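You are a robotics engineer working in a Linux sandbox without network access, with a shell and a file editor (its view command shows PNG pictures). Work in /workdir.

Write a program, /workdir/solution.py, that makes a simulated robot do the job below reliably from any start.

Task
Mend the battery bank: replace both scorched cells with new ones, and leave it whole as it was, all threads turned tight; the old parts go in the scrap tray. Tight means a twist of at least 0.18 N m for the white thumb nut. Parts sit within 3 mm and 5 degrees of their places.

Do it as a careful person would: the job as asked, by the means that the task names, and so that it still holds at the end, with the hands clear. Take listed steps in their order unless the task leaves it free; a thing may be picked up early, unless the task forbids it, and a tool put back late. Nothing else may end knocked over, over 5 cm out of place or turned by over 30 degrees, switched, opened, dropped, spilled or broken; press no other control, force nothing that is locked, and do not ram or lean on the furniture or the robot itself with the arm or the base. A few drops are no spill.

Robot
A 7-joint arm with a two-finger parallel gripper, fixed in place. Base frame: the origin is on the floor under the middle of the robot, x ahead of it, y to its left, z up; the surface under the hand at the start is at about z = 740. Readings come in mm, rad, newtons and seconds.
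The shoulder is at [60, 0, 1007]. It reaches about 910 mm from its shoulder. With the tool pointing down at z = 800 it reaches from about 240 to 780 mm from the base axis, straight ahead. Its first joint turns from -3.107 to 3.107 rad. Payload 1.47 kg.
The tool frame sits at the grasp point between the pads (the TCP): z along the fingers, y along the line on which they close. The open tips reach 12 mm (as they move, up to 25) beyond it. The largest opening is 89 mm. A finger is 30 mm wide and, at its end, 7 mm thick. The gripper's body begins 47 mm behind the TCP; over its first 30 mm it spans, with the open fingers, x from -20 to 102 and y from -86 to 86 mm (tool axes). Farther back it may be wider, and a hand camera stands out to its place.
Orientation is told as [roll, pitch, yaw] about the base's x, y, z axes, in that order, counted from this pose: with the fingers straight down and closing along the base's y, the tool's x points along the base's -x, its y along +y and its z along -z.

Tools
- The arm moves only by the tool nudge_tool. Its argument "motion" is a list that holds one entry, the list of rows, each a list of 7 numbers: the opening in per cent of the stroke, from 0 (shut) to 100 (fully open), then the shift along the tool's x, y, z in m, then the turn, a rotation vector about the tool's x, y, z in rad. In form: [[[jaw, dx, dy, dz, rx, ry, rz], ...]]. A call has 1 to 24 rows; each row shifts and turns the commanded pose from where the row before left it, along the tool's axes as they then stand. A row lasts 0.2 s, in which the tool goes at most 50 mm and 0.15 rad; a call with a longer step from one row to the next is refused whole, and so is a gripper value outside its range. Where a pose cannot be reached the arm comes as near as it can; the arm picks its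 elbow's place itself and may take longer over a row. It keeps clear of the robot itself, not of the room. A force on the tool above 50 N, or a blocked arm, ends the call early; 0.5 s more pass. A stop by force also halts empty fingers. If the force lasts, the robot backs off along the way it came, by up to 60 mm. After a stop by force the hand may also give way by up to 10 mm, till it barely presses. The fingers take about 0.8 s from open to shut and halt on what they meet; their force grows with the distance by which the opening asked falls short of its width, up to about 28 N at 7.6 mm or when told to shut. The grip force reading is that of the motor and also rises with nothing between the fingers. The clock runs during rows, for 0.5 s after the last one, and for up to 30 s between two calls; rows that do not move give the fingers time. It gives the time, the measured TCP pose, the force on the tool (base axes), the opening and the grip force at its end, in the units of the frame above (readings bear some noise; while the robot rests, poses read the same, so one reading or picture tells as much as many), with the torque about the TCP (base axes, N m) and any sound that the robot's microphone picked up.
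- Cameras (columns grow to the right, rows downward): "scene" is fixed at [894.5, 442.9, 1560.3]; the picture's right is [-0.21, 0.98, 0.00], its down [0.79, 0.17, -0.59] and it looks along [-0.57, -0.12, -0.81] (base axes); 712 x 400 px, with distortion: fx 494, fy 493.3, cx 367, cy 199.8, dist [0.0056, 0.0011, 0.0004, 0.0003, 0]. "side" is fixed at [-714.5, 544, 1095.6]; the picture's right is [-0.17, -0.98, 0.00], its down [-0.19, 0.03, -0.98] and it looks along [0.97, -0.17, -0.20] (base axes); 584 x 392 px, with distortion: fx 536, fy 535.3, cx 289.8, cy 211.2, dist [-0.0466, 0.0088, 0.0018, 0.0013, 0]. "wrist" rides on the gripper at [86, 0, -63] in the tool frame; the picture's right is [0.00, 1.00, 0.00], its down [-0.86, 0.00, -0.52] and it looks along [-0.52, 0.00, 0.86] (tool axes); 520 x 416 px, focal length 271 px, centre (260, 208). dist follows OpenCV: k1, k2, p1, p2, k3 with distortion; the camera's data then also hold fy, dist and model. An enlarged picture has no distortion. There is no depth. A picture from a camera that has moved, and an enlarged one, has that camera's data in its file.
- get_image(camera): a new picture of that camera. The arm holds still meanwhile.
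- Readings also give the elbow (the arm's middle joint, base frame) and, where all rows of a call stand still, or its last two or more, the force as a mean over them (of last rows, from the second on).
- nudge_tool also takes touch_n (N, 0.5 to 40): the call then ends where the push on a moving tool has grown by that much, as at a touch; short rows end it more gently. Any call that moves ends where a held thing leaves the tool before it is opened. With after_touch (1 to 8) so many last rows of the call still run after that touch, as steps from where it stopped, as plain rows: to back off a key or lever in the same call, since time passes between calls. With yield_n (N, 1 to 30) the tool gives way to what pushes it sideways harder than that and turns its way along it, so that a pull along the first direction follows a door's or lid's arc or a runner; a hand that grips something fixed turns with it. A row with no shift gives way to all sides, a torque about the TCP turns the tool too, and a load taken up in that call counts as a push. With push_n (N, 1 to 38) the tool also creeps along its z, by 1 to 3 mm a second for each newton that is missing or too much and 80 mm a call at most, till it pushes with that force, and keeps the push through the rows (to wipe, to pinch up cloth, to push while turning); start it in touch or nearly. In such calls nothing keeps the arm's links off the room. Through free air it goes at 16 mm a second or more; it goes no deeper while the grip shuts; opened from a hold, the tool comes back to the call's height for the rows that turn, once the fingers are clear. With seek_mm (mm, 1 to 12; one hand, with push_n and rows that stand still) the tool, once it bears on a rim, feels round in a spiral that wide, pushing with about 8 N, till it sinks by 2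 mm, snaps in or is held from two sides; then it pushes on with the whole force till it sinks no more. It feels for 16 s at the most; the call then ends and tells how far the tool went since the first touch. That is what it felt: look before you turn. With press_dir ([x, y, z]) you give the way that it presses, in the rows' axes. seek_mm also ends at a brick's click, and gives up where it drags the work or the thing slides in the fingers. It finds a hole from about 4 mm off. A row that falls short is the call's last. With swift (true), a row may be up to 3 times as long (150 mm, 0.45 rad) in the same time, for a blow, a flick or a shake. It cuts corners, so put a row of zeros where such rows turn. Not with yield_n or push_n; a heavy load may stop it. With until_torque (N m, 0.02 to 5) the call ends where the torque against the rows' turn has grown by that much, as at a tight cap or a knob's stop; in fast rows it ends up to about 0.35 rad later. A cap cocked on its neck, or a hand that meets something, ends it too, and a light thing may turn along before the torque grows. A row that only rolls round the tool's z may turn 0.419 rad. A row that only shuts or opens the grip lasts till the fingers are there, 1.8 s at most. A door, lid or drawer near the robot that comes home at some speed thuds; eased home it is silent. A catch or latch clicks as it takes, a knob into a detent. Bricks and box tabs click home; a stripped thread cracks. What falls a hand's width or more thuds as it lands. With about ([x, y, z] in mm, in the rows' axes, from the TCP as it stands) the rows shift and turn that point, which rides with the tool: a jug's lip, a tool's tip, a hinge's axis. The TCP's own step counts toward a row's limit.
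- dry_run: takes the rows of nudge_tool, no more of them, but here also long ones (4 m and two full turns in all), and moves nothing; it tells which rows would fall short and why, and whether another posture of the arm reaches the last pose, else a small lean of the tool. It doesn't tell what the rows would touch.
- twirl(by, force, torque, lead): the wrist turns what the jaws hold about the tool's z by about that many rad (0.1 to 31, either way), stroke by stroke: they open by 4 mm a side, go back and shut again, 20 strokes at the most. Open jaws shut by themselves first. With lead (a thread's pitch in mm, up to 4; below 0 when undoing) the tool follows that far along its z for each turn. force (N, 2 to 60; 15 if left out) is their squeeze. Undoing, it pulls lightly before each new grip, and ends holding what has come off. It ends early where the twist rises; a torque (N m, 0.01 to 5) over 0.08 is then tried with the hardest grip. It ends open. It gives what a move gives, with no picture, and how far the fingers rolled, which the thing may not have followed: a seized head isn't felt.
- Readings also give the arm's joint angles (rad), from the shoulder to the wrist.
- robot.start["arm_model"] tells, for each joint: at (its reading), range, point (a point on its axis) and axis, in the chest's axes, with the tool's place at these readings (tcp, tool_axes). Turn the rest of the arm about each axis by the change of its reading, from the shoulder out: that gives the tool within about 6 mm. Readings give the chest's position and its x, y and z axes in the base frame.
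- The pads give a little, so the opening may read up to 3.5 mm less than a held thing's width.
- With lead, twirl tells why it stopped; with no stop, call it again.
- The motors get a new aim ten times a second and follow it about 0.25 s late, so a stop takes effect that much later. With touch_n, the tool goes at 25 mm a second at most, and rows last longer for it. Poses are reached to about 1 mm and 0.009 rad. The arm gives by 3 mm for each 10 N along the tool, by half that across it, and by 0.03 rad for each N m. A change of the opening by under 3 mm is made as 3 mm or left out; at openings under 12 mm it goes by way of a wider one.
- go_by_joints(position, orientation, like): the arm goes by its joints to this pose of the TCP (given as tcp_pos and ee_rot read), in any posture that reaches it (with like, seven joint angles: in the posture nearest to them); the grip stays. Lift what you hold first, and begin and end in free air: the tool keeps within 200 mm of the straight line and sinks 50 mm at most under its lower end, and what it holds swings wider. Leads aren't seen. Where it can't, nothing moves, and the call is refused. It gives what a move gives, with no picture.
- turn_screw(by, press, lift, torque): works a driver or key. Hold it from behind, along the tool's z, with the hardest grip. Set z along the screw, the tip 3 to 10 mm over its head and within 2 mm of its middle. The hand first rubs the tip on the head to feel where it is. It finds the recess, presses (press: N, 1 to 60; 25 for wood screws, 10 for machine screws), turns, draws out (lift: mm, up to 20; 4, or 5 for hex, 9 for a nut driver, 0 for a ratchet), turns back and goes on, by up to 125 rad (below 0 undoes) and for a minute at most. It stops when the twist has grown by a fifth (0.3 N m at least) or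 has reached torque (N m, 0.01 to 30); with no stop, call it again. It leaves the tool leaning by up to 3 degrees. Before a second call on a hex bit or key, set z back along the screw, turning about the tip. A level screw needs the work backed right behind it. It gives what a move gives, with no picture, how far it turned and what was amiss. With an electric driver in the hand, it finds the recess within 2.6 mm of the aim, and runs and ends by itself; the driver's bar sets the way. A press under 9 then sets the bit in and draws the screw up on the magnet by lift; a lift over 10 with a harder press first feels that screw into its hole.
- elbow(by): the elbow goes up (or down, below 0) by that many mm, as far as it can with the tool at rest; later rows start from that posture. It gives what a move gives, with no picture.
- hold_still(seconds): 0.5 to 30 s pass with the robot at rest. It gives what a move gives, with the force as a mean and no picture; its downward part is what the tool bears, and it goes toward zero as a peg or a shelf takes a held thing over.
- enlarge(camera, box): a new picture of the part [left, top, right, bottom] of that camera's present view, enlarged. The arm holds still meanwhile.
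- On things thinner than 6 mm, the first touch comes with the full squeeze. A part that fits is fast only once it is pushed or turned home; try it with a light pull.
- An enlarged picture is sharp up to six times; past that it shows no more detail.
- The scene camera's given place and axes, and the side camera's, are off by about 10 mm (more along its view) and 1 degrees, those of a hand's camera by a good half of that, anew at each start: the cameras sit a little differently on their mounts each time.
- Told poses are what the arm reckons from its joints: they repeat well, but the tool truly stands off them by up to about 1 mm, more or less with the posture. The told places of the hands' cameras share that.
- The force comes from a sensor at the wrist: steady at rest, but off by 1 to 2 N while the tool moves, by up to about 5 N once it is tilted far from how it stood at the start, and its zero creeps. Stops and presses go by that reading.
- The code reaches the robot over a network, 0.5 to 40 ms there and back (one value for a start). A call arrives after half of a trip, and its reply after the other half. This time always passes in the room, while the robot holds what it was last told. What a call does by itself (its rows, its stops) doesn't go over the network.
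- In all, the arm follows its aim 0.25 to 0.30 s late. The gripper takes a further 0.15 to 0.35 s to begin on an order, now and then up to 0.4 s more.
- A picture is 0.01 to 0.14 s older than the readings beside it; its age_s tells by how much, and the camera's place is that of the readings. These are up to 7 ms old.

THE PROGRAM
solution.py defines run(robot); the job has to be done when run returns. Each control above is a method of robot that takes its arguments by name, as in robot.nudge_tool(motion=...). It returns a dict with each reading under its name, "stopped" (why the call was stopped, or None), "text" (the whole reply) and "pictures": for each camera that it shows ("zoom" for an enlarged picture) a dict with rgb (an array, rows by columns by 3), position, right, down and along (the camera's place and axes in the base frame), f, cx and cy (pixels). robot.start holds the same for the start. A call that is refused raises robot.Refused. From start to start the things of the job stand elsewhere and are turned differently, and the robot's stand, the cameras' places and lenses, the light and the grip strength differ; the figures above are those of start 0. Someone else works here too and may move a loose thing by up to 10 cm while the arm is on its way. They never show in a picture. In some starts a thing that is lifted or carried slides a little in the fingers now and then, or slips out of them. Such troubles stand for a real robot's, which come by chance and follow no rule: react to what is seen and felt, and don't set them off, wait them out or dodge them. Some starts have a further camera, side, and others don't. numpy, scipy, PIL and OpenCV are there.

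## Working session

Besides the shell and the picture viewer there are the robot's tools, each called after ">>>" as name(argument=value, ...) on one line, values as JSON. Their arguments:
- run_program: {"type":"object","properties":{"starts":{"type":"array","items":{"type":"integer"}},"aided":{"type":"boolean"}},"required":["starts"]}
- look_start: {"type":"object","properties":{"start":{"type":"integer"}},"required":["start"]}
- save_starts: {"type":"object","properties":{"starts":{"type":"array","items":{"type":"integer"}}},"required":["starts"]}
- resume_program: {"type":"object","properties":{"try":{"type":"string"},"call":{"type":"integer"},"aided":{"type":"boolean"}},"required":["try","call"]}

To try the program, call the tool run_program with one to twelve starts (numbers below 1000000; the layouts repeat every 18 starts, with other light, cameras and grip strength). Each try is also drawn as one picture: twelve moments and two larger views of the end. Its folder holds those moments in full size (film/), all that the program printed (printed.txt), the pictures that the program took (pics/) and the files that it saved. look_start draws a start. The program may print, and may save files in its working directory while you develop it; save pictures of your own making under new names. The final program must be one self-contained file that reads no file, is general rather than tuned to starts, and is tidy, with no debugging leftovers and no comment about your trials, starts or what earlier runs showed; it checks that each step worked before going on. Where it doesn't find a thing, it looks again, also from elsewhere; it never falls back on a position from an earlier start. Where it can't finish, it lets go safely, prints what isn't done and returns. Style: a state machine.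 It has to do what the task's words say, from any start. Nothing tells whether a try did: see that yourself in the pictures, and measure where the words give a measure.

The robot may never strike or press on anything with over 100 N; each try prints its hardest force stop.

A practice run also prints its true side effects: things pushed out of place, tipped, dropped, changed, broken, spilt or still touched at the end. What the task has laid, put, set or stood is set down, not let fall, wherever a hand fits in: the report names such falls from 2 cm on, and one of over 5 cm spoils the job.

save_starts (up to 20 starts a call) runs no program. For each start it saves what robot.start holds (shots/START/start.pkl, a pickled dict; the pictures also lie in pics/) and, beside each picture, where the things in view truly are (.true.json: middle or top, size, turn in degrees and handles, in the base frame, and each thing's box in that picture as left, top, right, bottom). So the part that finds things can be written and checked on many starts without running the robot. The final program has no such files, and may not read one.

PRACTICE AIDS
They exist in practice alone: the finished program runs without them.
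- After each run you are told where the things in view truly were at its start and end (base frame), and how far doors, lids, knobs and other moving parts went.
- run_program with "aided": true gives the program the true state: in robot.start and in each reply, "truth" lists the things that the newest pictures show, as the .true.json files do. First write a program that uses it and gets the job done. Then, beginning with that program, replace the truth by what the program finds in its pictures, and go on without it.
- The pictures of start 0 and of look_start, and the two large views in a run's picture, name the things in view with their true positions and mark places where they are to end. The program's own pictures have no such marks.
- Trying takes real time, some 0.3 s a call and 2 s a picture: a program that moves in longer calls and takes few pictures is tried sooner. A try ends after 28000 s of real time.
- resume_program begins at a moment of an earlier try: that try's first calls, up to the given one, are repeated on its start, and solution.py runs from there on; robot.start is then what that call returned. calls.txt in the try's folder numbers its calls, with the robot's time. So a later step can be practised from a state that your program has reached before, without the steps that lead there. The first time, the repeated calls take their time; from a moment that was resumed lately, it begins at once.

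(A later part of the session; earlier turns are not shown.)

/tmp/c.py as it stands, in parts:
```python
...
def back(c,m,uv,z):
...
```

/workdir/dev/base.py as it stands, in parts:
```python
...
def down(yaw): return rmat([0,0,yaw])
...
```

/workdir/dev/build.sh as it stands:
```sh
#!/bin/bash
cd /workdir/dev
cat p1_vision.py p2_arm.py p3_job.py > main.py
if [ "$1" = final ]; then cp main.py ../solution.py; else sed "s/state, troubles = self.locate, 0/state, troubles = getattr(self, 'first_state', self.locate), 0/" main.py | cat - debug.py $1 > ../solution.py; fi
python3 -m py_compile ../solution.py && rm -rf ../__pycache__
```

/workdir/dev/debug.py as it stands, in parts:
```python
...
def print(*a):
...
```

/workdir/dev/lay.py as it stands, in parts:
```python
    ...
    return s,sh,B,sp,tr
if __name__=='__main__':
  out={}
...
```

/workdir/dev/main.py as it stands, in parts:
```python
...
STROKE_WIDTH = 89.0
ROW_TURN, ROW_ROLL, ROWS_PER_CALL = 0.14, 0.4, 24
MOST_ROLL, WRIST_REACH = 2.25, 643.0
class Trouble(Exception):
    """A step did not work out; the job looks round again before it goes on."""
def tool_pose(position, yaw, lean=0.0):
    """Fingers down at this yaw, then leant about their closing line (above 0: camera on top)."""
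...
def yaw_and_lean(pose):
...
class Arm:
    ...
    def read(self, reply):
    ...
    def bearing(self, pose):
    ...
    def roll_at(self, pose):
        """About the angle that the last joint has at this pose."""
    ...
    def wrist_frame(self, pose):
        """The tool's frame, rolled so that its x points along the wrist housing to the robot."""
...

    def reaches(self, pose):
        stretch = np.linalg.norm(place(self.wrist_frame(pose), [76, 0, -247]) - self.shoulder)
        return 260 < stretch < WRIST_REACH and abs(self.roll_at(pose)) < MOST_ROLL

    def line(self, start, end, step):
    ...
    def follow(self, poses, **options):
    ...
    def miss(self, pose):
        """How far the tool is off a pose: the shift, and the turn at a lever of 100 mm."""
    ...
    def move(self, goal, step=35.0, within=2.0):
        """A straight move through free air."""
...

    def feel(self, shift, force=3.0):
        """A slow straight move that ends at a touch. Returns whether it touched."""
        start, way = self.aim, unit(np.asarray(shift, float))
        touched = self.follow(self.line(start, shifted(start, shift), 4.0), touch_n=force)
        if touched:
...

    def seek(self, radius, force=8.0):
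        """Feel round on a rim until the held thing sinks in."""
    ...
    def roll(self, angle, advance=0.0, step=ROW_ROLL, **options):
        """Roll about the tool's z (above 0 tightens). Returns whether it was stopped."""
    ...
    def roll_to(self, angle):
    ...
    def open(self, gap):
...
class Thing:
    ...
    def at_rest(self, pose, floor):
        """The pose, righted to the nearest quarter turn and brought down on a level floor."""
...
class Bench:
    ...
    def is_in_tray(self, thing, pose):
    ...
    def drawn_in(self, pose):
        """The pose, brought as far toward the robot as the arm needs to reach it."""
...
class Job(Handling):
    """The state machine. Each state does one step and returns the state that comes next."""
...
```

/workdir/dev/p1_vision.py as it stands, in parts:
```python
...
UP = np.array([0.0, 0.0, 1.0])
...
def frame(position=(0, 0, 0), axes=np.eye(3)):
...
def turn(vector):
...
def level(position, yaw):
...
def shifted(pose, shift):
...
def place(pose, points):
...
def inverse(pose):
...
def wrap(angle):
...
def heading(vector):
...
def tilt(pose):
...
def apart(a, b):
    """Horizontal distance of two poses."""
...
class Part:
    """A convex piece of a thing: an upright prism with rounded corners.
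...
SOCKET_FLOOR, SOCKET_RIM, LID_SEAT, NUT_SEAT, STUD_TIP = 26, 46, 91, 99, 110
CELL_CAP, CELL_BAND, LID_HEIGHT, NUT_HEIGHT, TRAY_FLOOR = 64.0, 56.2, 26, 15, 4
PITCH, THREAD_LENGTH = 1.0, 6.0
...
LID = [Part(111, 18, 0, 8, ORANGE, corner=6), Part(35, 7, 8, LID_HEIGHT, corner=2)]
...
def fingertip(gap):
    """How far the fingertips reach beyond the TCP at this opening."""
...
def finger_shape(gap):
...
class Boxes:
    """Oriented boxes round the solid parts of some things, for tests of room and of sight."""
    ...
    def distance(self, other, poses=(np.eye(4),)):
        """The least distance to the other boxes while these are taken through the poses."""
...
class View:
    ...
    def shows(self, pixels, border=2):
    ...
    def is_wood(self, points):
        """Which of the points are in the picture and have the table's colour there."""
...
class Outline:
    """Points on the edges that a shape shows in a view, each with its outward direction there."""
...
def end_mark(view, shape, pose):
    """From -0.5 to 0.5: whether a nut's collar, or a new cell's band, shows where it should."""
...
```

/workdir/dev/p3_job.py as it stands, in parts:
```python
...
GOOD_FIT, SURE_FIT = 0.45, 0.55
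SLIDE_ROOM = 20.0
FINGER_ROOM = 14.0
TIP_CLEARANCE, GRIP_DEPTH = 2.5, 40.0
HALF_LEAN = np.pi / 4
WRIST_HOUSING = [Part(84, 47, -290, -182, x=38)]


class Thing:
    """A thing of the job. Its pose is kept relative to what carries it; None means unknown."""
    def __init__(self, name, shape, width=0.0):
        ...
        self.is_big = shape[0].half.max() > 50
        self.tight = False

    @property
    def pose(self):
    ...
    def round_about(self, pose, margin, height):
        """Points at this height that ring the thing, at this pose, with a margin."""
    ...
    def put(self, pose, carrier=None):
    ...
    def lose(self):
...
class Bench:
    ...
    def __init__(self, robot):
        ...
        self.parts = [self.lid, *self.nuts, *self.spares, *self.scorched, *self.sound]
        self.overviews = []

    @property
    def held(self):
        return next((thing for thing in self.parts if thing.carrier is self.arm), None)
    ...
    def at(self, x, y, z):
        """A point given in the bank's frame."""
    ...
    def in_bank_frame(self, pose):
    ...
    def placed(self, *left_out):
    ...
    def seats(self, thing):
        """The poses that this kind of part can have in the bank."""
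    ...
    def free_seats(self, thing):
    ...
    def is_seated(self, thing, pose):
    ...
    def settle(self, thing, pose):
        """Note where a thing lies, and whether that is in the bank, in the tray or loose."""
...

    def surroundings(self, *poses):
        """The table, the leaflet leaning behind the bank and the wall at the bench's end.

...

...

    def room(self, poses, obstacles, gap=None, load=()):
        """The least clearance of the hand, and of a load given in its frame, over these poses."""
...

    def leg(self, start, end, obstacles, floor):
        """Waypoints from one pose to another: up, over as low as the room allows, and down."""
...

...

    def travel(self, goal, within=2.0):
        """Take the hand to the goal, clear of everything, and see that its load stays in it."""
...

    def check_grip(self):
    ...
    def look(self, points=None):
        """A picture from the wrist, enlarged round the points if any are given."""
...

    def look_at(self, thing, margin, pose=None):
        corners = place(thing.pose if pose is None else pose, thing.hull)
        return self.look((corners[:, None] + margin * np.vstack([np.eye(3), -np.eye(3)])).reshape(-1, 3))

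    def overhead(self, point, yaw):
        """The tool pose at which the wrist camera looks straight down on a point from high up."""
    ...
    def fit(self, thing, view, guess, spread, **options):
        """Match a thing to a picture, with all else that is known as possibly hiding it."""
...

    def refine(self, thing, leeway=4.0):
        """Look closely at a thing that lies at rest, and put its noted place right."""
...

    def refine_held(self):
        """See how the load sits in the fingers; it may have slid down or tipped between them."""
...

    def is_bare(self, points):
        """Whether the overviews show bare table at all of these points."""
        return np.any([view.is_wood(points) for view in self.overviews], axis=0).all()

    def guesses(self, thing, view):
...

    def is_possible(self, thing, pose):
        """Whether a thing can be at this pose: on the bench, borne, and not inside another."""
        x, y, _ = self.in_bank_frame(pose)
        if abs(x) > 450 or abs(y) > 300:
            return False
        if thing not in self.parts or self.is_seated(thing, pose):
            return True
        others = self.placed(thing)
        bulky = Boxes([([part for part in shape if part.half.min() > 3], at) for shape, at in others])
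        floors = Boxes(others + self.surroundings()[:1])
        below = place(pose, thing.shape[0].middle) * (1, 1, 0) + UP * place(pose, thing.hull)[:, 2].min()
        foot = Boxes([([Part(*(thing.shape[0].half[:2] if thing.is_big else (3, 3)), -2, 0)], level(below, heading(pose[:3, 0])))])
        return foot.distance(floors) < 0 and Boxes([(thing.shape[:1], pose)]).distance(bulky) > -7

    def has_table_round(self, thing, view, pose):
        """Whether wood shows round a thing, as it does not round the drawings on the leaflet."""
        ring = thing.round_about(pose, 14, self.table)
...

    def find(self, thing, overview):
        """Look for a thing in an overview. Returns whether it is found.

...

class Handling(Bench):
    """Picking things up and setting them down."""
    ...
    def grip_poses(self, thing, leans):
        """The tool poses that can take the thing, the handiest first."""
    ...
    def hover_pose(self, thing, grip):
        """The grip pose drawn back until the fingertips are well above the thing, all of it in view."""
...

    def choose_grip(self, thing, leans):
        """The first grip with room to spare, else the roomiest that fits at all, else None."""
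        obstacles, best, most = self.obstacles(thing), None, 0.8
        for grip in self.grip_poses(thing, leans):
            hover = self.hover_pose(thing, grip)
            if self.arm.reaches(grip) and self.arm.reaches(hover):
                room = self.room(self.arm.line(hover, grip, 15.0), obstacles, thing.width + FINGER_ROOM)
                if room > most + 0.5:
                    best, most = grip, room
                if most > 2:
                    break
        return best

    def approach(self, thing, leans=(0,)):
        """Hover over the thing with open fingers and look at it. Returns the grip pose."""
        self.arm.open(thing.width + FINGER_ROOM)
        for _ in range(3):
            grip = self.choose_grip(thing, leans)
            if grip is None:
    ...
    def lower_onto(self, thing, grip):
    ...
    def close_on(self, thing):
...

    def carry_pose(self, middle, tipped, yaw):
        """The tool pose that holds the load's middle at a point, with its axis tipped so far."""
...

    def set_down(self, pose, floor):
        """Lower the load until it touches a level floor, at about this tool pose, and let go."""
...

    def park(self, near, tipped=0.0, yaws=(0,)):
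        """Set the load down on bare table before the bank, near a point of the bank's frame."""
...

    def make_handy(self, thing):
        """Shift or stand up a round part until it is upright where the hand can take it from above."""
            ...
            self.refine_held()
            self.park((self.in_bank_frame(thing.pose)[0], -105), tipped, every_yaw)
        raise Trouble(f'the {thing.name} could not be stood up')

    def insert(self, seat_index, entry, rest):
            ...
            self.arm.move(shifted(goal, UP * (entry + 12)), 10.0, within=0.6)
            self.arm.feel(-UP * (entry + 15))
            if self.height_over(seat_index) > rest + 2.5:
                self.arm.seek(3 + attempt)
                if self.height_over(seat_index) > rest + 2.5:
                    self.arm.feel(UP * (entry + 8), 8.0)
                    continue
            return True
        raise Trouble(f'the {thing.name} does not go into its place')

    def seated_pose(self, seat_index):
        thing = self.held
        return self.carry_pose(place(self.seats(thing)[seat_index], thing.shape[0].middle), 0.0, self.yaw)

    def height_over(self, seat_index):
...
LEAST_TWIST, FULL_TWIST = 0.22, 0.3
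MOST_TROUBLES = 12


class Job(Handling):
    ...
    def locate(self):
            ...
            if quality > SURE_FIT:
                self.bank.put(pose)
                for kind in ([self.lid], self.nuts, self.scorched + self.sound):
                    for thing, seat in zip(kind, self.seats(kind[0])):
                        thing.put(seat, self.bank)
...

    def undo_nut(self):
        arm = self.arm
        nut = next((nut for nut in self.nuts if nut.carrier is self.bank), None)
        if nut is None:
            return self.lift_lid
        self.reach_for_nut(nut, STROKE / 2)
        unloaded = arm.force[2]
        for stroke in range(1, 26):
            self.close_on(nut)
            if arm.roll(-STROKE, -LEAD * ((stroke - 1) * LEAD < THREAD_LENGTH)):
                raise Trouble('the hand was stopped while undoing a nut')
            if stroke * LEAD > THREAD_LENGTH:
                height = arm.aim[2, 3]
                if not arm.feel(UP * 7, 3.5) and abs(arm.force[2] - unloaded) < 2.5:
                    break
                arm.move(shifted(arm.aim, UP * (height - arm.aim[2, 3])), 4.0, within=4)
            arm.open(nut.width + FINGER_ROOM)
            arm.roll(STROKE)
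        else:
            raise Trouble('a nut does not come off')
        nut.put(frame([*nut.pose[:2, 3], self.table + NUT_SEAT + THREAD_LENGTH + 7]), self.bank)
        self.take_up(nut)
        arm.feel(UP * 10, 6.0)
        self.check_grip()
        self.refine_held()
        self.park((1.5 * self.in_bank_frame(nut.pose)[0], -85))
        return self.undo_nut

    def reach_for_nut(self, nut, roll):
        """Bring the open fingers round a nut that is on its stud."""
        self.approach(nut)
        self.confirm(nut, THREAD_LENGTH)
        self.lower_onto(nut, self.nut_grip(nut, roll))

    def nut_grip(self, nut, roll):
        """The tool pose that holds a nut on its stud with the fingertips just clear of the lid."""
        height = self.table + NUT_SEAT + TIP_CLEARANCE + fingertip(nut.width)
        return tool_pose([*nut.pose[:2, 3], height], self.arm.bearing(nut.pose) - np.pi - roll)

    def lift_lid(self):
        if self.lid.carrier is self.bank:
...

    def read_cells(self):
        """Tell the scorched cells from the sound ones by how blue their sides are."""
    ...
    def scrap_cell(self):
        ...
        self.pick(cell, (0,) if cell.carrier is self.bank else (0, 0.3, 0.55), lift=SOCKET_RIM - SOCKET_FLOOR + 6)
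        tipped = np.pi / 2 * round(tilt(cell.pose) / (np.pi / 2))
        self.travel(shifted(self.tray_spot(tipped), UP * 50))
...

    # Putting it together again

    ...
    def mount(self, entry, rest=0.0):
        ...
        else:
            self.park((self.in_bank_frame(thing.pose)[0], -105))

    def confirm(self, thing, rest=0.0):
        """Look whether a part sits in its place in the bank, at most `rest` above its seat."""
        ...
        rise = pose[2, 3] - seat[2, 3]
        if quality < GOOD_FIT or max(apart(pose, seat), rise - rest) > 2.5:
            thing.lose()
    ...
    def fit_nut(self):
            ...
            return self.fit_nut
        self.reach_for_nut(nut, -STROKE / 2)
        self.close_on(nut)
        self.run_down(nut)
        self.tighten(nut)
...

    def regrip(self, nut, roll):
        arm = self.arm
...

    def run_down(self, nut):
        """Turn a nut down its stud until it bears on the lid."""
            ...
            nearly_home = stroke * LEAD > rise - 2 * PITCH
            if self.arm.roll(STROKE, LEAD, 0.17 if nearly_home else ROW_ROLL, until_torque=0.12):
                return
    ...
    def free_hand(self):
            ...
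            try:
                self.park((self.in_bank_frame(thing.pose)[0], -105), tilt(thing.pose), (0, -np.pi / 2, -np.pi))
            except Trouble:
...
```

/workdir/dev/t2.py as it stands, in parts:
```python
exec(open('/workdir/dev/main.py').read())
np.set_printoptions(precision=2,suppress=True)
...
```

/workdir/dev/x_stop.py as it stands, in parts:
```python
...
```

```bash
cd /workdir/dev; cp p3_job.py p3_job.021; cp p2_arm.py p2_arm.021; cp p1_vision.py p1_vision.021; python3 - <<'E'
import re
s=open('p2_arm.py').read()
def rep(a,b):
    global s
    assert s.count(a)==1,(s.count(a),a)
    s=s.replace(a,b)
rep('''    def reaches(self, pose):
        stretch = np.linalg.norm(place(self.wrist_frame(pose), [76, 0, -247]) - self.shoulder)
        return 260 < stretch < WRIST_REACH and abs(self.roll_at(pose)) < MOST_ROLL
''','''    def stretch(self, pose):
        """How far the wrist is from the shoulder."""
        return np.linalg.norm(place(self.wrist_frame(pose), [76, 0, -247]) - self.shoulder)

    def reaches(self, pose):
        return 260 < self.stretch(pose) < WRIST_REACH and abs(self.roll_at(pose)) < MOST_ROLL
''')
rep('''    def feel(self, shift, force=3.0):''','''    def feel(self, shift, force=3.0, step=4.0):''')
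rep('''shifted(start, shift), 4.0), touch_n=force)''','''shifted(start, shift), step), touch_n=force)''')
open('p2_arm.py','w').write(s)

s=open('p3_job.py').read()
def between(a,b,new):
    global s
    i=s.index(a); j=s.index(b,i)
    s=s[:i]+new+s[j:]
rep('''        self.tight = False

''','''        self.tight, self.refuted = False, []

''')
rep('''        self.overviews = []

    @property
    def held''','''        self.overviews, self.walls = [], []

    @property
    def held''')
between('    def surroundings(self','    def room(self','''    def set_walls(self, foot, half_width, end):
        """Note the leaflet that leans behind the bank and the wall at the bench's end.

        `foot` is the middle of the leaflet's lower edge; it and `end` are in the bank's frame.
        """
        self.walls = [([Part(half_width, 50, 0, 310, y=50)], self.bank.pose @ foot @ frame(axes=turn([-0.44, 0, 0]))),
                      ([Part(50, 900, 0, 900, x=end + 50)], self.bank.pose)]

    def obstacles(self, *left_out):
        return Boxes([*self.placed(self.held, *left_out), (TABLE_TOP, self.bank.pose)])

''')
rep('''WRIST_HOUSING = [Part(84, 47, -290, -182, x=38)]
''','''WRIST_HOUSING = [Part(84, 47, -290, -182, x=38)]
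TABLE_TOP = [Part(2000, 2000, -50, 0)]
''')
between('    def leg(self','    def travel(self','''    def leg(self, start, end, floor):
        """Waypoints from one pose to another: up, over as low as the room allows, and down."""
        arm, held, obstacles, walls = self.arm, self.held, self.obstacles(), Boxes(self.walls)
        most_stretch = max(WRIST_REACH, arm.stretch(start) + 1)
        wall_room = min(10, self.room([start, end], walls) - 1)
        for height in np.arange(max(min(start[2, 3], end[2, 3]), floor), self.table + 400, 6.0):
            a, b = (shifted(pose, UP * max(height - pose[2, 3], 0)) for pose in (start, end))
            poses = [a, *arm.line(a, b, 12.0)]
            if max(map(arm.stretch, poses)) > most_stretch:
                return None
            if held is None:
                clear = self.room(poses, obstacles) > 10
            else:
                lowered = [shifted(pose, -UP * SLIDE_ROOM) @ held.local for pose in poses]
                clear = (self.room(poses, obstacles, load=[(held.shape, held.local)]) > 6
                         and Boxes([(held.shape, np.eye(4))]).distance(obstacles, lowered) > 4)
            if clear and self.room(poses, walls) > wall_room:
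                return a, b
        return None

    def route(self, goal):
        """Waypoints to the goal: straight over, or by the bank's front if that keeps a load lower."""
        start, floor = self.arm.aim, self.table + 110
        if self.held is not None:
            floor = self.table + 50 + start[2, 3] - self.held.corners[:, 2].min()
        fronts = [frame(self.at(self.in_bank_frame(pose)[0], -72, floor - self.table), pose[:3, :3])
                  for pose in (start, goal)]
        best, least = None, np.inf
        for vias in ([], fronts[:1], fronts[1:], fronts):
            way = [start, *vias, goal]
            legs = [self.leg(a, b, floor) for a, b in zip(way, way[1:])]
            if all(legs):
                cost = sum(apart(a, b) * (a[2, 3] + b[2, 3] - 2 * floor + 40) + 1500 for a, b in legs)
                if cost < least:
                    best, least = [pose for leg in legs for pose in leg] + [goal], cost
                if self.held is None:
                    break
        if best is None:
            raise Trouble('there is no free way for the hand')
        return best

''')
between('    def refine(self','    def refine_held','''    def fit_at_rest(self, thing, view, guess, leeway, least_seen=0.65):
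        """Match a thing that may be shifted by about `leeway` along what bears it."""
        turning = leeway * (0.007 if thing.is_big else 0.03 * (tilt(guess) > 0.3))
        return self.fit(thing, view, guess, [leeway, leeway, 0, 0, 0, turning], least_seen=least_seen)

    def share_seen(self, thing, view, pose):
        outline = Outline(view, thing.shape, pose, self.placed(thing))
        return outline.weights.sum() / outline.length

    def is_still_there(self, thing, leeway=4.0):
        """Look closely at a thing and put its noted place right. A part that is gone is lost."""
        pose, quality = self.fit_at_rest(thing, self.look_at(thing, 2.5 * leeway), thing.pose, leeway, 0.3)
        if quality > GOOD_FIT:
            thing.put(pose, thing.carrier)
        elif thing in self.parts:
            thing.refuted.append(thing.pose)
            thing.lose()
        return quality > GOOD_FIT

    def refine(self, thing, leeway=4.0):
        if not self.is_still_there(thing, leeway):
            raise Trouble(f'the {thing.name} is not where it was')

''')
between('    def is_possible','    def has_table_round','''    def is_possible(self, thing, pose):
        """Whether a thing can be at this pose: on the bench, borne, and not inside another."""
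        x, y, _ = self.in_bank_frame(pose)
        if abs(x) > 500 or abs(y) > 300:
            return False
        if thing not in self.parts or self.is_seated(thing, pose):
            return True
        small = [other for other in self.parts if not other.is_big]
        body = Boxes([(thing.shape[:1], pose)])
        bulky = Boxes([([part for part in shape if part.half.min() > 3], at) for shape, at in self.placed(thing)])
        below = place(pose, thing.shape[0].middle) * (1, 1, 0) + UP * place(pose, thing.hull)[:, 2].min()
        sole = Part(*(thing.shape[0].half[:2] if thing.is_big else (3, 3)), -2, 0)
        borne = Boxes([([sole], level(below, heading(pose[:3, 0])))]).distance(self.obstacles(thing, *small)) < 0
        return borne and body.distance(bulky) > -7 and body.distance(Boxes(self.walls)) > -7

''')
between('    def find(self','class Handling','''    def doubt(self, thing, pose):
        """How much speaks against a pose: earlier overviews, and close looks that found nothing."""
        qualities = [self.fit_at_rest(thing, view, pose, 2.5)[1] for view in self.overviews[:-1]
                     if self.share_seen(thing, view, pose) > 0.65]
        failures = sum(apart(pose, old) < 12 and pose[:3, 2] @ old[:3, 2] > 0.8 for old in thing.refuted)
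        return 0.15 * failures + 2 * max(0.3 - np.mean(qualities or [0.25]), 0)

    def find(self, thing):
        """Look for a thing in the newest overview. Returns whether it is found.

        Whatever looks a little like it is enlarged and judged in that picture.
        """
        def fits(view, guesses, leeway):
            for guess in guesses:
                pose, quality = self.fit_at_rest(thing, view, guess, leeway)
                if quality > 0.22 and self.is_possible(thing, pose) and self.has_table_round(thing, view, pose):
                    yield quality - (self.doubt(thing, pose) if thing in self.parts else 0), pose

        overview = self.overviews[-1]
        guesses = self.guesses(thing, overview) + ([] if thing.last_pose is None else [thing.last_pose])
        if thing in self.parts:
            guesses += [shifted(seat, UP * THREAD_LENGTH / 2 * (thing in self.nuts)) for seat in self.free_seats(thing)]
        likely = fits(overview, [guess for guess in guesses if self.is_possible(thing, guess)], 8)
        likely = [pose for score, pose in sorted(likely, key=lambda fit: -fit[0]) if score > 0.1]
        for _ in range(5):
            if not likely:
                break
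            pixels = overview.pixels(np.array([place(pose, thing.shape[0].middle) for pose in likely]))
            near = np.linalg.norm(pixels - pixels[0], axis=1) < 20
            rivals = [pose for pose, yes in zip(likely, near) if yes]
            view = self.look_at(thing, 22, rivals)
            score, pose = max(((score + 0.4 * end_mark(view, thing.shape, pose), pose)
                               for score, pose in fits(view, rivals, 3)), key=lambda fit: fit[0], default=(0, None))
            if score > SURE_FIT:
                self.settle(thing, pose)
                return True
            likely = [pose for pose, yes in zip(likely, near) if not yes]
        return False

    def account_for(self, thing):
        """Check a thing's place in the newest overview, or else search it. Returns whether it is seen."""
        if thing.local is not None and self.share_seen(thing, self.overviews[-1], thing.pose) > 0.6:
            if self.is_still_there(thing):
                return True
        if thing in self.parts and (thing.local is not None or len(self.overviews) < 2):
            return False
        return self.find(thing)

    def measure_walls(self):
        """Find the leaflet's lower edge and the bench's end, where the overviews stop showing wood."""
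        x, y = np.meshgrid(np.arange(-400, 640, 8.0), np.arange(-100, 330, 2.0))
        grid = place(self.bank.pose, np.stack([x, y, 0 * x], -1))
        covered = np.any([view.shows(view.pixels(grid)) for view in self.overviews], axis=0) & ~self.is_bare(grid)
        end = x[0][(x[0] > 300) & (covered[:100].mean(0) > 0.6)].min(initial=x.max()) - 8
        runs = np.lib.stride_tricks.sliding_window_view(covered & (y > 60) & (x < end), 20, axis=0).all(-1)
        edge = np.column_stack([x[0], y[runs.argmax(0), 0]])[runs.any(0)]
        lines = [level([*point, 0], angle) for point in edge for angle in np.arange(-0.7, 0.7, 0.02)]
        on_lines = [edge[np.abs((edge - line[:2, 3]) @ line[:2, 1]) < 4] for line in lines]
        line, points = max(zip(lines, on_lines), key=lambda pair: len(pair[1]), default=(None, []))
        if len(points) < 15:
            self.set_walls(frame((0, 280, 0)), 900, end)
        else:
            self.set_walls(frame([*(points[0] + points[-1]) / 2, 0], line[:3, :3]),
                           np.linalg.norm(points[-1] - points[0]) / 2 + 25, end)

    def survey(self):
        """Look over the bench until the bank, the tray and every loose part are accounted for.

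        A scorched cell that stays unseen does not keep the bank from being mended.
        """
        unseen = [self.bank, self.tray, *(thing for thing in self.parts if thing.carrier is not self.bank)]
        self.overviews = []
        for x, y in ((-110, 10), (170, 10), (30, 120), (30, -90), (-280, -40), (300, 120), (300, -90)):
            self.travel(self.overhead(self.at(x, y, 0), self.yaw))
            if self.arm.jaw < 100:
                self.arm.open(STROKE_WIDTH)
            self.overviews.append(self.look())
            if len(self.overviews) == 2:
                self.measure_walls()
            unseen = [thing for thing in unseen if not self.account_for(thing)]
            if not unseen and len(self.overviews) > 1:
                return
        missing = [thing.name for thing in unseen
                   if thing not in self.scorched and (thing.local is None or thing not in self.parts)]
        if missing:
            raise Trouble('not found: ' + ', '.join(missing))


''')
rep('''    def look_at(self, thing, margin, pose=None):
        corners = place(thing.pose if pose is None else pose, thing.hull)
''','''    def look_at(self, thing, margin, poses=None):
        corners = np.vstack([place(pose, thing.hull) for pose in poses or [thing.pose]])
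''')
rep('''        """Whether the overviews show bare table at all of these points."""
        return np.any([view.is_wood(points) for view in self.overviews], axis=0).all()
''','''        """At which of these points an overview shows bare table."""
        return np.any([view.is_wood(points) for view in self.overviews], axis=0)
''')
between('    def choose_grip','    def approach','''    def choose_grip(self, thing, leans):
        """The first grip with room to spare, else the roomiest that fits at all, else None.

        The arm must be able to lift a loose thing over the bank with it.
        """
        obstacles, walls, best, most = self.obstacles(thing), Boxes(self.walls), None, 0.8
        for grip in self.grip_poses(thing, leans):
            hover, lifted = self.hover_pose(thing, grip), shifted(grip, UP * 125 * (thing.carrier is not self.bank))
            if all(map(self.arm.reaches, (grip, hover, lifted))):
                poses, gap = self.arm.line(hover, grip, 15.0), thing.width + FINGER_ROOM
                room = min(self.room(poses, obstacles, gap), self.room(poses, walls, gap) - 6)
                if room > most + 0.5:
                    best, most = grip, room
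                if most > 2:
                    break
        return best

''')
between('    def carry_pose','    def set_down','''    def carry_pose(self, thing, middle, yaw, lean):
        """The tool pose that holds the middle of a thing in the fingers at a point."""
        return tool_pose(middle, yaw, lean) @ frame(-place(thing.local, thing.shape[0].middle))

    def lean_for(self, thing, tipped):
        """The tool's lean at which the axis of a thing in the fingers is tipped so far."""
        axis = thing.local[:3, 2]
        return min((wrap(np.arctan2(axis[0], -axis[2]) + side * tipped) for side in (1, -1)), key=abs)

    def resting_pose(self, thing, spot, yaw, lean):
        """The tool pose at which a thing in the fingers just rests on a level spot."""
        pose = self.carry_pose(thing, spot, yaw, lean)
        corners = place(pose @ thing.local, thing.hull)
        tips = place(pose, np.vstack([part.corners for part in finger_shape(thing.width)]))
        return shifted(pose, UP * (spot[2] - min(corners[:, 2].min(), tips[:, 2].min() - 1.5)))

    def places(self, thing, spots, postures, room, kept_free=()):
        """The tool poses, for spots and pairs of yaw and lean, at which a thing can be set down."""
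        obstacles, walls = Boxes([*self.placed(self.held), *kept_free]), Boxes(self.walls)
        gap, load = thing.width + FINGER_ROOM, [(thing.shape, thing.local)]
        for spot in spots:
            for yaw, lean in postures:
                pose = self.resting_pose(thing, spot, self.yaw + yaw, lean)
                poses = [shifted(pose, UP * 8), shifted(pose, UP * 70), pose @ frame(-UP * 70)]
                if (all(map(self.arm.reaches, [pose, *poses])) and self.room(poses, obstacles, gap, load) > room
                        and self.room(poses, walls, gap) > 8):
                    yield pose

    def parking_pose(self, thing, near, tipped=0.0, yaws=(0,), kept_free=()):
        """The tool pose that sets a thing on bare table before the bank, near a point of its frame."""
        spots = sorted(((x, y) for x in range(-300, 361, 15) for y in range(-165, -64, 10)),
                       key=lambda spot: np.hypot(spot[0] - near[0], 2 * (spot[1] - near[1])))
        postures = [(yaw, self.lean_for(thing, tipped)) for yaw in yaws]
        for room in (14, 7):
            for pose in self.places(thing, (self.at(x, y, 0) for x, y in spots), postures, room, kept_free):
                ring = thing.round_about(pose @ thing.local, 1.6 * room, self.table)
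                if self.is_bare(np.linspace(ring.mean(0), ring, 8)).all():
                    return pose
        raise Trouble(f'there is no room to set the {thing.name} down')

''')
between('    def park(self','    def make_handy','''    def park(self, near=None, **options):
        """Set the load down before the bank, by default at about the x where it is."""
        near = near or (self.in_bank_frame(self.held.pose)[0], -105)
        self.set_down(self.parking_pose(self.held, near, **options), self.table)

''')
rep('''            self.park((self.in_bank_frame(thing.pose)[0], -105), tipped, every_yaw)
''','''            self.park(tipped=tipped, yaws=every_yaw)
''')
rep('''            self.arm.feel(-UP * (entry + 15))
            if self.height_over(seat_index) > rest + 2.5:
                self.arm.seek(3 + attempt)
                if self.height_over(seat_index) > rest + 2.5:
                    self.arm.feel(UP * (entry + 8), 8.0)
                    continue
            return True
''','''            self.arm.feel(-UP * (entry + 15))
            height = self.height_over(seat_index)
            if rest + 2.5 < height < entry - 4:
                self.arm.feel(-UP * (height + 2), 8.0, step=2.0)
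                height = self.height_over(seat_index)
            if height > rest + 2.5:
                self.arm.seek(3 + attempt)
                height = self.height_over(seat_index)
            if height <= rest + 2.5:
                return True
            self.arm.feel(UP * (entry + 8), 8.0)
''')
rep('''        return self.carry_pose(place(self.seats(thing)[seat_index], thing.shape[0].middle), 0.0, self.yaw)
''','''        middle = place(self.seats(thing)[seat_index], thing.shape[0].middle)
        return self.carry_pose(thing, middle, self.yaw, self.lean_for(thing, 0.0))
''')
rep('''                self.bank.put(pose)
''','''                self.bank.put(pose)
                self.set_walls(frame((0, 100, 0)), 900, 400)
''')
between('    def undo_nut','    def read_cells','''    def undo_nut(self):
        nut = next((nut for nut in self.nuts if nut.carrier is self.bank), None)
        if nut is None:
            return self.lift_lid
        self.grip_nut(nut, STROKE / 2)
        for stroke in range(1, 26):
            if self.turn_nut(nut, -STROKE):
                raise Trouble('the hand was stopped while undoing a nut')
            rise = min(stroke * LEAD, THREAD_LENGTH)
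            if rise == THREAD_LENGTH:
                self.regrip(nut, -STROKE / 2, rise)
                if self.comes_off():
                    break
            self.regrip(nut, STROKE / 2, rise)
        else:
            raise Trouble('a nut does not come off')
        side = np.sign(self.in_bank_frame(nut.pose)[0])
        nut.put(level(self.arm.pose[:3, 3] - UP * (TIP_CLEARANCE + fingertip(nut.width)), self.yaw), self.arm)
        self.arm.feel(UP * 12, 6.0)
        self.check_grip()
        self.refine_held()
        self.park((150 * side, -85), kept_free=self.room_for_lid())
        return self.undo_nut

    def grip_nut(self, nut, roll):
        """Take hold of a nut that is on its stud, with the last joint at this roll."""
        self.approach(nut)
        self.confirm(nut, THREAD_LENGTH)
        self.lower_onto(nut, self.nut_grip(nut, roll))
        self.close_on(nut)

    def nut_grip(self, nut, roll, rise=0.0):
        """The tool pose that holds a nut on its stud, the fingertips `rise` above their lowest."""
        height = self.table + NUT_SEAT + rise + TIP_CLEARANCE + fingertip(nut.width)
        return tool_pose([*nut.pose[:2, 3], height], self.arm.bearing(nut.pose) - np.pi - roll)

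    def regrip(self, nut, roll, rise=0.0):
        arm, grip = self.arm, self.nut_grip(nut, roll, rise)
        arm.open(nut.width + FINGER_ROOM)
        arm.roll_to(roll)
        if arm.miss(grip) > 1.0:
            arm.move(grip, 4.0, within=1.0)
        self.close_on(nut)

    def turn_nut(self, nut, angle, step=ROW_ROLL, **options):
        """One stroke along the thread. Returns whether it was stopped.

        A nut held off its axis pushes the hand aside as it turns, which tells where the axis is.
        """
        arm = self.arm
        before, unloaded = arm.pose[:3, 3], arm.force
        stopped = arm.roll(angle, LEAD * np.sign(angle), step, **options)
        if not stopped:
            axis = (before + arm.pose[:3, 3]) / 2 + 0.1 * (arm.force - unloaded)
            nut.put(shifted(nut.pose, (axis - nut.pose[:3, 3]) * (0.6, 0.6, 0)), self.bank)
        return stopped

    def comes_off(self):
        """Pull lightly at the gripped nut; if it is still on its thread, ease it back."""
        arm = self.arm
        start, height, unloaded = arm.aim, arm.pose[2, 3], arm.force[2]
        arm.feel(UP * 7, step=1.5)
        if arm.pose[2, 3] > height + 3.5 and arm.force[2] > unloaded - 2:
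            return True
        arm.follow([start])
        return False

    def room_for_lid(self):
        """The lid's shape, placed where it is going to be set down."""
        double = Thing(self.lid.name, LID, self.lid.width)
        double.put(inverse(self.grip_poses(self.lid, ())[0]) @ self.lid.pose)
        return [(LID, self.parking_pose(double, LID_PARK) @ double.local)]

    def lift_lid(self):
        if self.lid.carrier is self.bank:
            self.pick(self.lid, lift=STUD_TIP - LID_SEAT + 8)
            self.park(LID_PARK)
        return self.read_cells

''')
rep('''MOST_TROUBLES = 12
''','''LID_PARK = (0, -125)
MOST_TROUBLES = 12
''')
between('''        tipped = np.pi / 2 * round(tilt(cell.pose)''','    # Putting it together','''        self.travel(shifted(self.tray_pose(), UP * 50))
        self.refine(self.tray, 6.0)
        self.refine_held()
        self.set_down(self.tray_pose(), self.table + TRAY_FLOOR)
        self.refine(cell)
        return self.scrap_cell

    def tray_pose(self):
        """The tool pose that sets the load in the tray; it leans only where the arm needs it to."""
        cell = self.held
        spots = sorted((place(self.tray.pose, [x, y, TRAY_FLOOR]) for x in range(-36, 37, 12) for y in (-20, 0, 20)),
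                       key=lambda spot: np.linalg.norm(spot - self.arm.shoulder))
        lean = self.lean_for(cell, np.pi / 2 * round(tilt(cell.pose) / (np.pi / 2)))
        for postures in ([(yaw, lean) for yaw in np.radians([0, -90, -45, -180])],
                         [(-np.pi / 2, lean) for lean in (0.15, 0.3, 0.55)]):
            for pose in self.places(cell, spots, postures, 5):
                return pose
        raise Trouble('there is no room in the tray')

''')
rep('''            self.park((self.in_bank_frame(thing.pose)[0], -105))

''','''            self.park()

''')
rep('''max(apart(pose, seat), rise - rest) > 2.5:''','''max(apart(pose, seat), rise - rest) > 3.5:''')
rep('''        self.reach_for_nut(nut, -STROKE / 2)
        self.close_on(nut)
''','''        self.grip_nut(nut, -STROKE / 2)
''')
between('''    def regrip(self, nut, roll):''','    def run_down','')
rep('''if self.arm.roll(STROKE, LEAD, 0.17 if nearly_home else ROW_ROLL, until_torque=0.12):''','''if self.turn_nut(nut, STROKE, 0.17 if nearly_home else ROW_ROLL, until_torque=0.12):''')
rep('''self.park((self.in_bank_frame(thing.pose)[0], -105), tilt(thing.pose), (0, -np.pi / 2, -np.pi))''','''self.park(tipped=tilt(thing.pose), yaws=(0, -np.pi / 2, -np.pi))''')
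open('p3_job.py','w').write(s)
E
./build.sh x_stop.py; grep -n "surroundings\|choose_spot\|tray_spot" main.py
```

```text
(no output)
```

```bash
cd /workdir/dev; cat > plan.py <<'E'
"""Kinematic rehearsal of the planning, with perfect sight."""
exec(open('/workdir/dev/main.py').read())
import pickle,sys,time,builtins
LAY=pickle.load(open('/workdir/dev/layouts.pkl','rb'))
LEAF={1:(-50,164,0),4:(-10,176,-.03),5:(-120,190,.15),6:(-70,130,-.15),7:(45,155,-.03),8:(-80,235,-.1),9:(-10,155,.32),10:(-20,158,-.07),11:(-120,190,.14),12:(-35,165,-.14),14:(65,140,-.22),16:(-45,120,.07),17:(-50,240,0),3:(0,200,0),15:(0,190,0)}
class R:
    class Refused(Exception): pass
    def __init__(s,st): s.start=st
class SimArm(Arm):
    def follow(s,poses,**o):
        for p in poses:
            j=s.job; s.aim=s.pose=p; s.last_joint=s.roll_at(p); j.path+=1
            if j.bank.local is not None:
                if s.stretch(p)>649 or abs(s.last_joint)>2.5: j.notes.add(f'REACH {j.st} {s.stretch(p):.0f} {s.last_joint:.1f}')
                if j.held is not None: j.high=max(j.high,j.held.corners[:,2].min()-740)
    def feel(s,shift,force=3,step=4):
        j=s.job; t=j.held; shift=np.asarray(shift,float)
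        if t is not None and shift[2]<0:
            seat=[q for q in j.seats(t) if apart(q,t.pose)<2]
            floor=seat[0][2,3]+6*(t in j.nuts) if seat else 744 if j.is_in_tray(t,shifted(t.pose,UP*(750-t.corners[:,2].min()))) else 740
            d=t.corners[:,2].min()-floor
            if d<-shift[2]: s.follow([shifted(s.aim,-UP*d)]); return True
        s.follow(s.line(s.aim,shifted(s.aim,shift),10)); return False
    def open(s,g): s.jaw=min(100*g/89,100); s.gap=g
    def close(s): s.jaw=0
class Sim(Job):
    def __init__(s,i,seed):
        st,sh,B,sp,tr=LAY[i]; Job.__init__(s,R(st)); s.arm.__class__=SimArm; s.arm.job=s; s.notes=set(); s.path=0; s.high=0; s.st=''; s.picks=[]
        rg=np.random.default_rng(seed*100+i); s.bank.put(B); x,y,a=LEAF.get(i,(0,170,0)); s.set_walls(level((x,y,0),a),235,490); s.leaf=level((x,y,0),a)
        for kind in ([s.lid],s.nuts): 
            for t,q in zip(kind,s.seats(kind[0])): t.put(q,s.bank)
        for t,k in zip(s.scorched+s.sound,(1,4,0,2,3,5)): t.put(s.seats(t)[k],s.bank)
        s.tray.put(tr[0] if tr else B@frame((-220,0,0)))
        for t,p in zip(s.spares,sp): t.put(frame([*p[:2],740]))
        s.holder=([Part(39,18,0,20)],B@frame((220,0,0)))
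        if seed:
            for t in [s.spares[rg.integers(2)]]+[s.tray]*(rg.random()<.3):
                old=t.pose
                for _ in range(100):
                    a=rg.uniform(0,7); p=shifted(old,rg.uniform(30,100)*np.array([np.cos(a),np.sin(a),0]))
                    if t is not s.tray and seed%2==0: p=t.at_rest(p@frame(axes=turn(UP*rg.uniform(0,7))@turn([0,1.57,0])),740)
                    if Boxes([(t.shape,p)]).distance(Boxes(s.placed(t)+s.walls+[s.holder]))>20 and place(inverse(B)@p,t.hull)[:,1].min()>-195: t.put(p); break
        s.seen=[(t.shape,t.pose) for t in (s.bank,s.tray,*s.spares)]
        s.desc=[(np.round(s.in_bank_frame(t.pose)[:2]).astype(int).tolist(),round(tilt(t.pose),1)) for t in (*s.spares,s.tray)]
        s.arm.follow([s.overhead(s.at(170,10,0),s.yaw)]); s.arm.gap=89
    def is_bare(s,P):
        L=place(inverse(s.bank.pose),P); ok=(L[...,1]>-200)&(L[...,0]<498)
        for shape,pose in s.seen:
            q=place(inverse(pose),P+UP*5)-shape[0].middle; ok&=~(np.abs(q)<shape[0].half+3).all(-1)
        return ok
    def is_still_there(s,*a): return True
    def refine_held(s): pass
    def survey(s): s.travel(s.overhead(s.at(-110,10,0),s.yaw)); s.travel(s.overhead(s.at(170,10,0),s.yaw))
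    def read_cells(s):
        s.travel(s.drawn_in(tool_pose(s.at(0,30,175),s.yaw-np.pi/2))); return s.scrap_cell
    def confirm(s,t,rest=0): t.put(t.pose,s.bank)
    def close_on(s,t): s.arm.jaw=0; s.arm.gap=t.width; s.picks.append(t.name[0]+'%.1f'%np.linalg.norm(yaw_and_lean(s.arm.pose)[1]) if t in s.spares else '')
    def turn_nut(s,nut,angle,step=0,**o): s.arm.roll(angle); return bool(o)
    def tighten(s,n): pass
    def go(s):
        state=s.undo_nut
        try:
            for _ in range(40):
                s.st=state.__name__; state=state()
                if state is None: return 'ok'
            return 'LOOP'
        except Trouble as e: return f'FAIL {s.st}: {e}'
if __name__=='__main__':
    seeds=[int(a) for a in sys.argv[1].split(',')]; L=[int(a) for a in sys.argv[2].split(',')] if len(sys.argv)>2 else range(18)
    for seed in seeds:
        for i in L:
            t=time.time(); j=Sim(i,seed); r=j.go()
            if r!='ok' or j.notes or len(seeds)==1: builtins.print(seed,i,r,j.desc,' '.join(j.picks).split(),sorted(j.notes)[:2],'high%.0f'%j.high,'%.0fs'%(time.time()-t),flush=True)
E
python3 plan.py 0
```

```text
0 0 ok [([151, 50], np.float64(0.0)), ([315, -35], np.float64(0.0)), ([-220, -1], np.float64(0.0))] ['n0.0', 'n0.0'] [] high140 2s
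0 1 ok [([147, 30], np.float64(0.0)), ([-42, 85], np.float64(0.0)), ([-219, 0], np.float64(0.0))] ['n0.0', 'n0.0'] [] high140 2s
0 2 ok [([37, 88], np.float64(0.0)), ([251, 118], np.float64(0.0)), ([-220, -1], np.float64(0.0))] ['n0.0', 'n0.0'] [] high140 2s
0 3 ok [([62, -102], np.float64(0.0)), ([162, 124], np.float64(0.0)), ([-220, 0], np.float64(0.0))] ['n0.0', 'n0.6', 'n0.0'] [] high140 2s
0 4 ok [([340, -57], np.float64(0.0)), ([310, 37], np.float64(0.0)), ([-191, 35], np.float64(0.0))] ['n0.0', 'n0.0'] [] high140 2s
0 5 ok [([254, 163], np.float64(0.0)), ([163, 123], np.float64(0.0)), ([-219, 0], np.float64(0.0))] ['n0.3', 'n0.0', 'n0.6', 'n0.0'] [] high140 2s
0 6 ok [([322, 31], np.float64(0.0)), ([226, -47], np.float64(0.0)), ([-220, -1], np.float64(0.0))] ['n0.0', 'n0.0'] [] high140 2s
0 7 ok [([62, -157], np.float64(0.0)), ([243, -103], np.float64(0.0)), ([-220, 1], np.float64(0.0))] ['n0.0', 'n0.0'] [] high140 2s
0 8 ok [([90, 148], np.float64(0.0)), ([132, -69], np.float64(0.0)), ([-220, -1], np.float64(0.0))] ['n0.0', 'n0.6', 'n0.0'] [] high140 2s
0 9 ok [([237, -139], np.float64(0.0)), ([234, 118], np.float64(0.0)), ([-220, 0], np.float64(0.0))] ['n0.0', 'n0.0'] [] high140 2s
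0 10 ok [([122, 107], np.float64(0.0)), ([165, -64], np.float64(0.0)), ([-219, 0], np.float64(0.0))] ['n0.0', 'n0.0'] [] high140 2s
0 11 ok [([197, -170], np.float64(0.0)), ([156, 79], np.float64(0.0)), ([-219, 0], np.float64(0.0))] ['n0.0', 'n0.0'] [] high140 2s
0 12 ok [([99, -160], np.float64(0.0)), ([-9, 76], np.float64(0.0)), ([-221, 0], np.float64(0.0))] ['n0.0', 'n0.0'] [] high140 2s
0 13 ok [([238, 58], np.float64(0.0)), ([54, -98], np.float64(0.0)), ([-220, 0], np.float64(0.0))] ['n0.0', 'n0.0'] [] high140 2s
0 14 ok [([153, 61], np.float64(0.0)), ([301, 14], np.float64(0.0)), ([-220, -1], np.float64(0.0))] ['n0.3', 'n0.0', 'n0.3', 'n0.0'] [] high140 2s
0 15 ok [([-24, -146], np.float64(0.0)), ([159, 124], np.float64(0.0)), ([-220, 0], np.float64(0.0))] ['n0.0', 'n0.0'] [] high140 2s
0 16 ok [([-47, -160], np.float64(0.0)), ([339, -78], np.float64(0.0)), ([-220, -1], np.float64(0.0))] ['n0.0', 'n0.0'] [] high140 2s
0 17 ok [([246, -67], np.float64(0.0)), ([-44, 175], np.float64(0.0)), ([-220, 0], np.float64(0.0))] ['n0.0', 'n0.6', 'n0.0'] [] high140 3s
```

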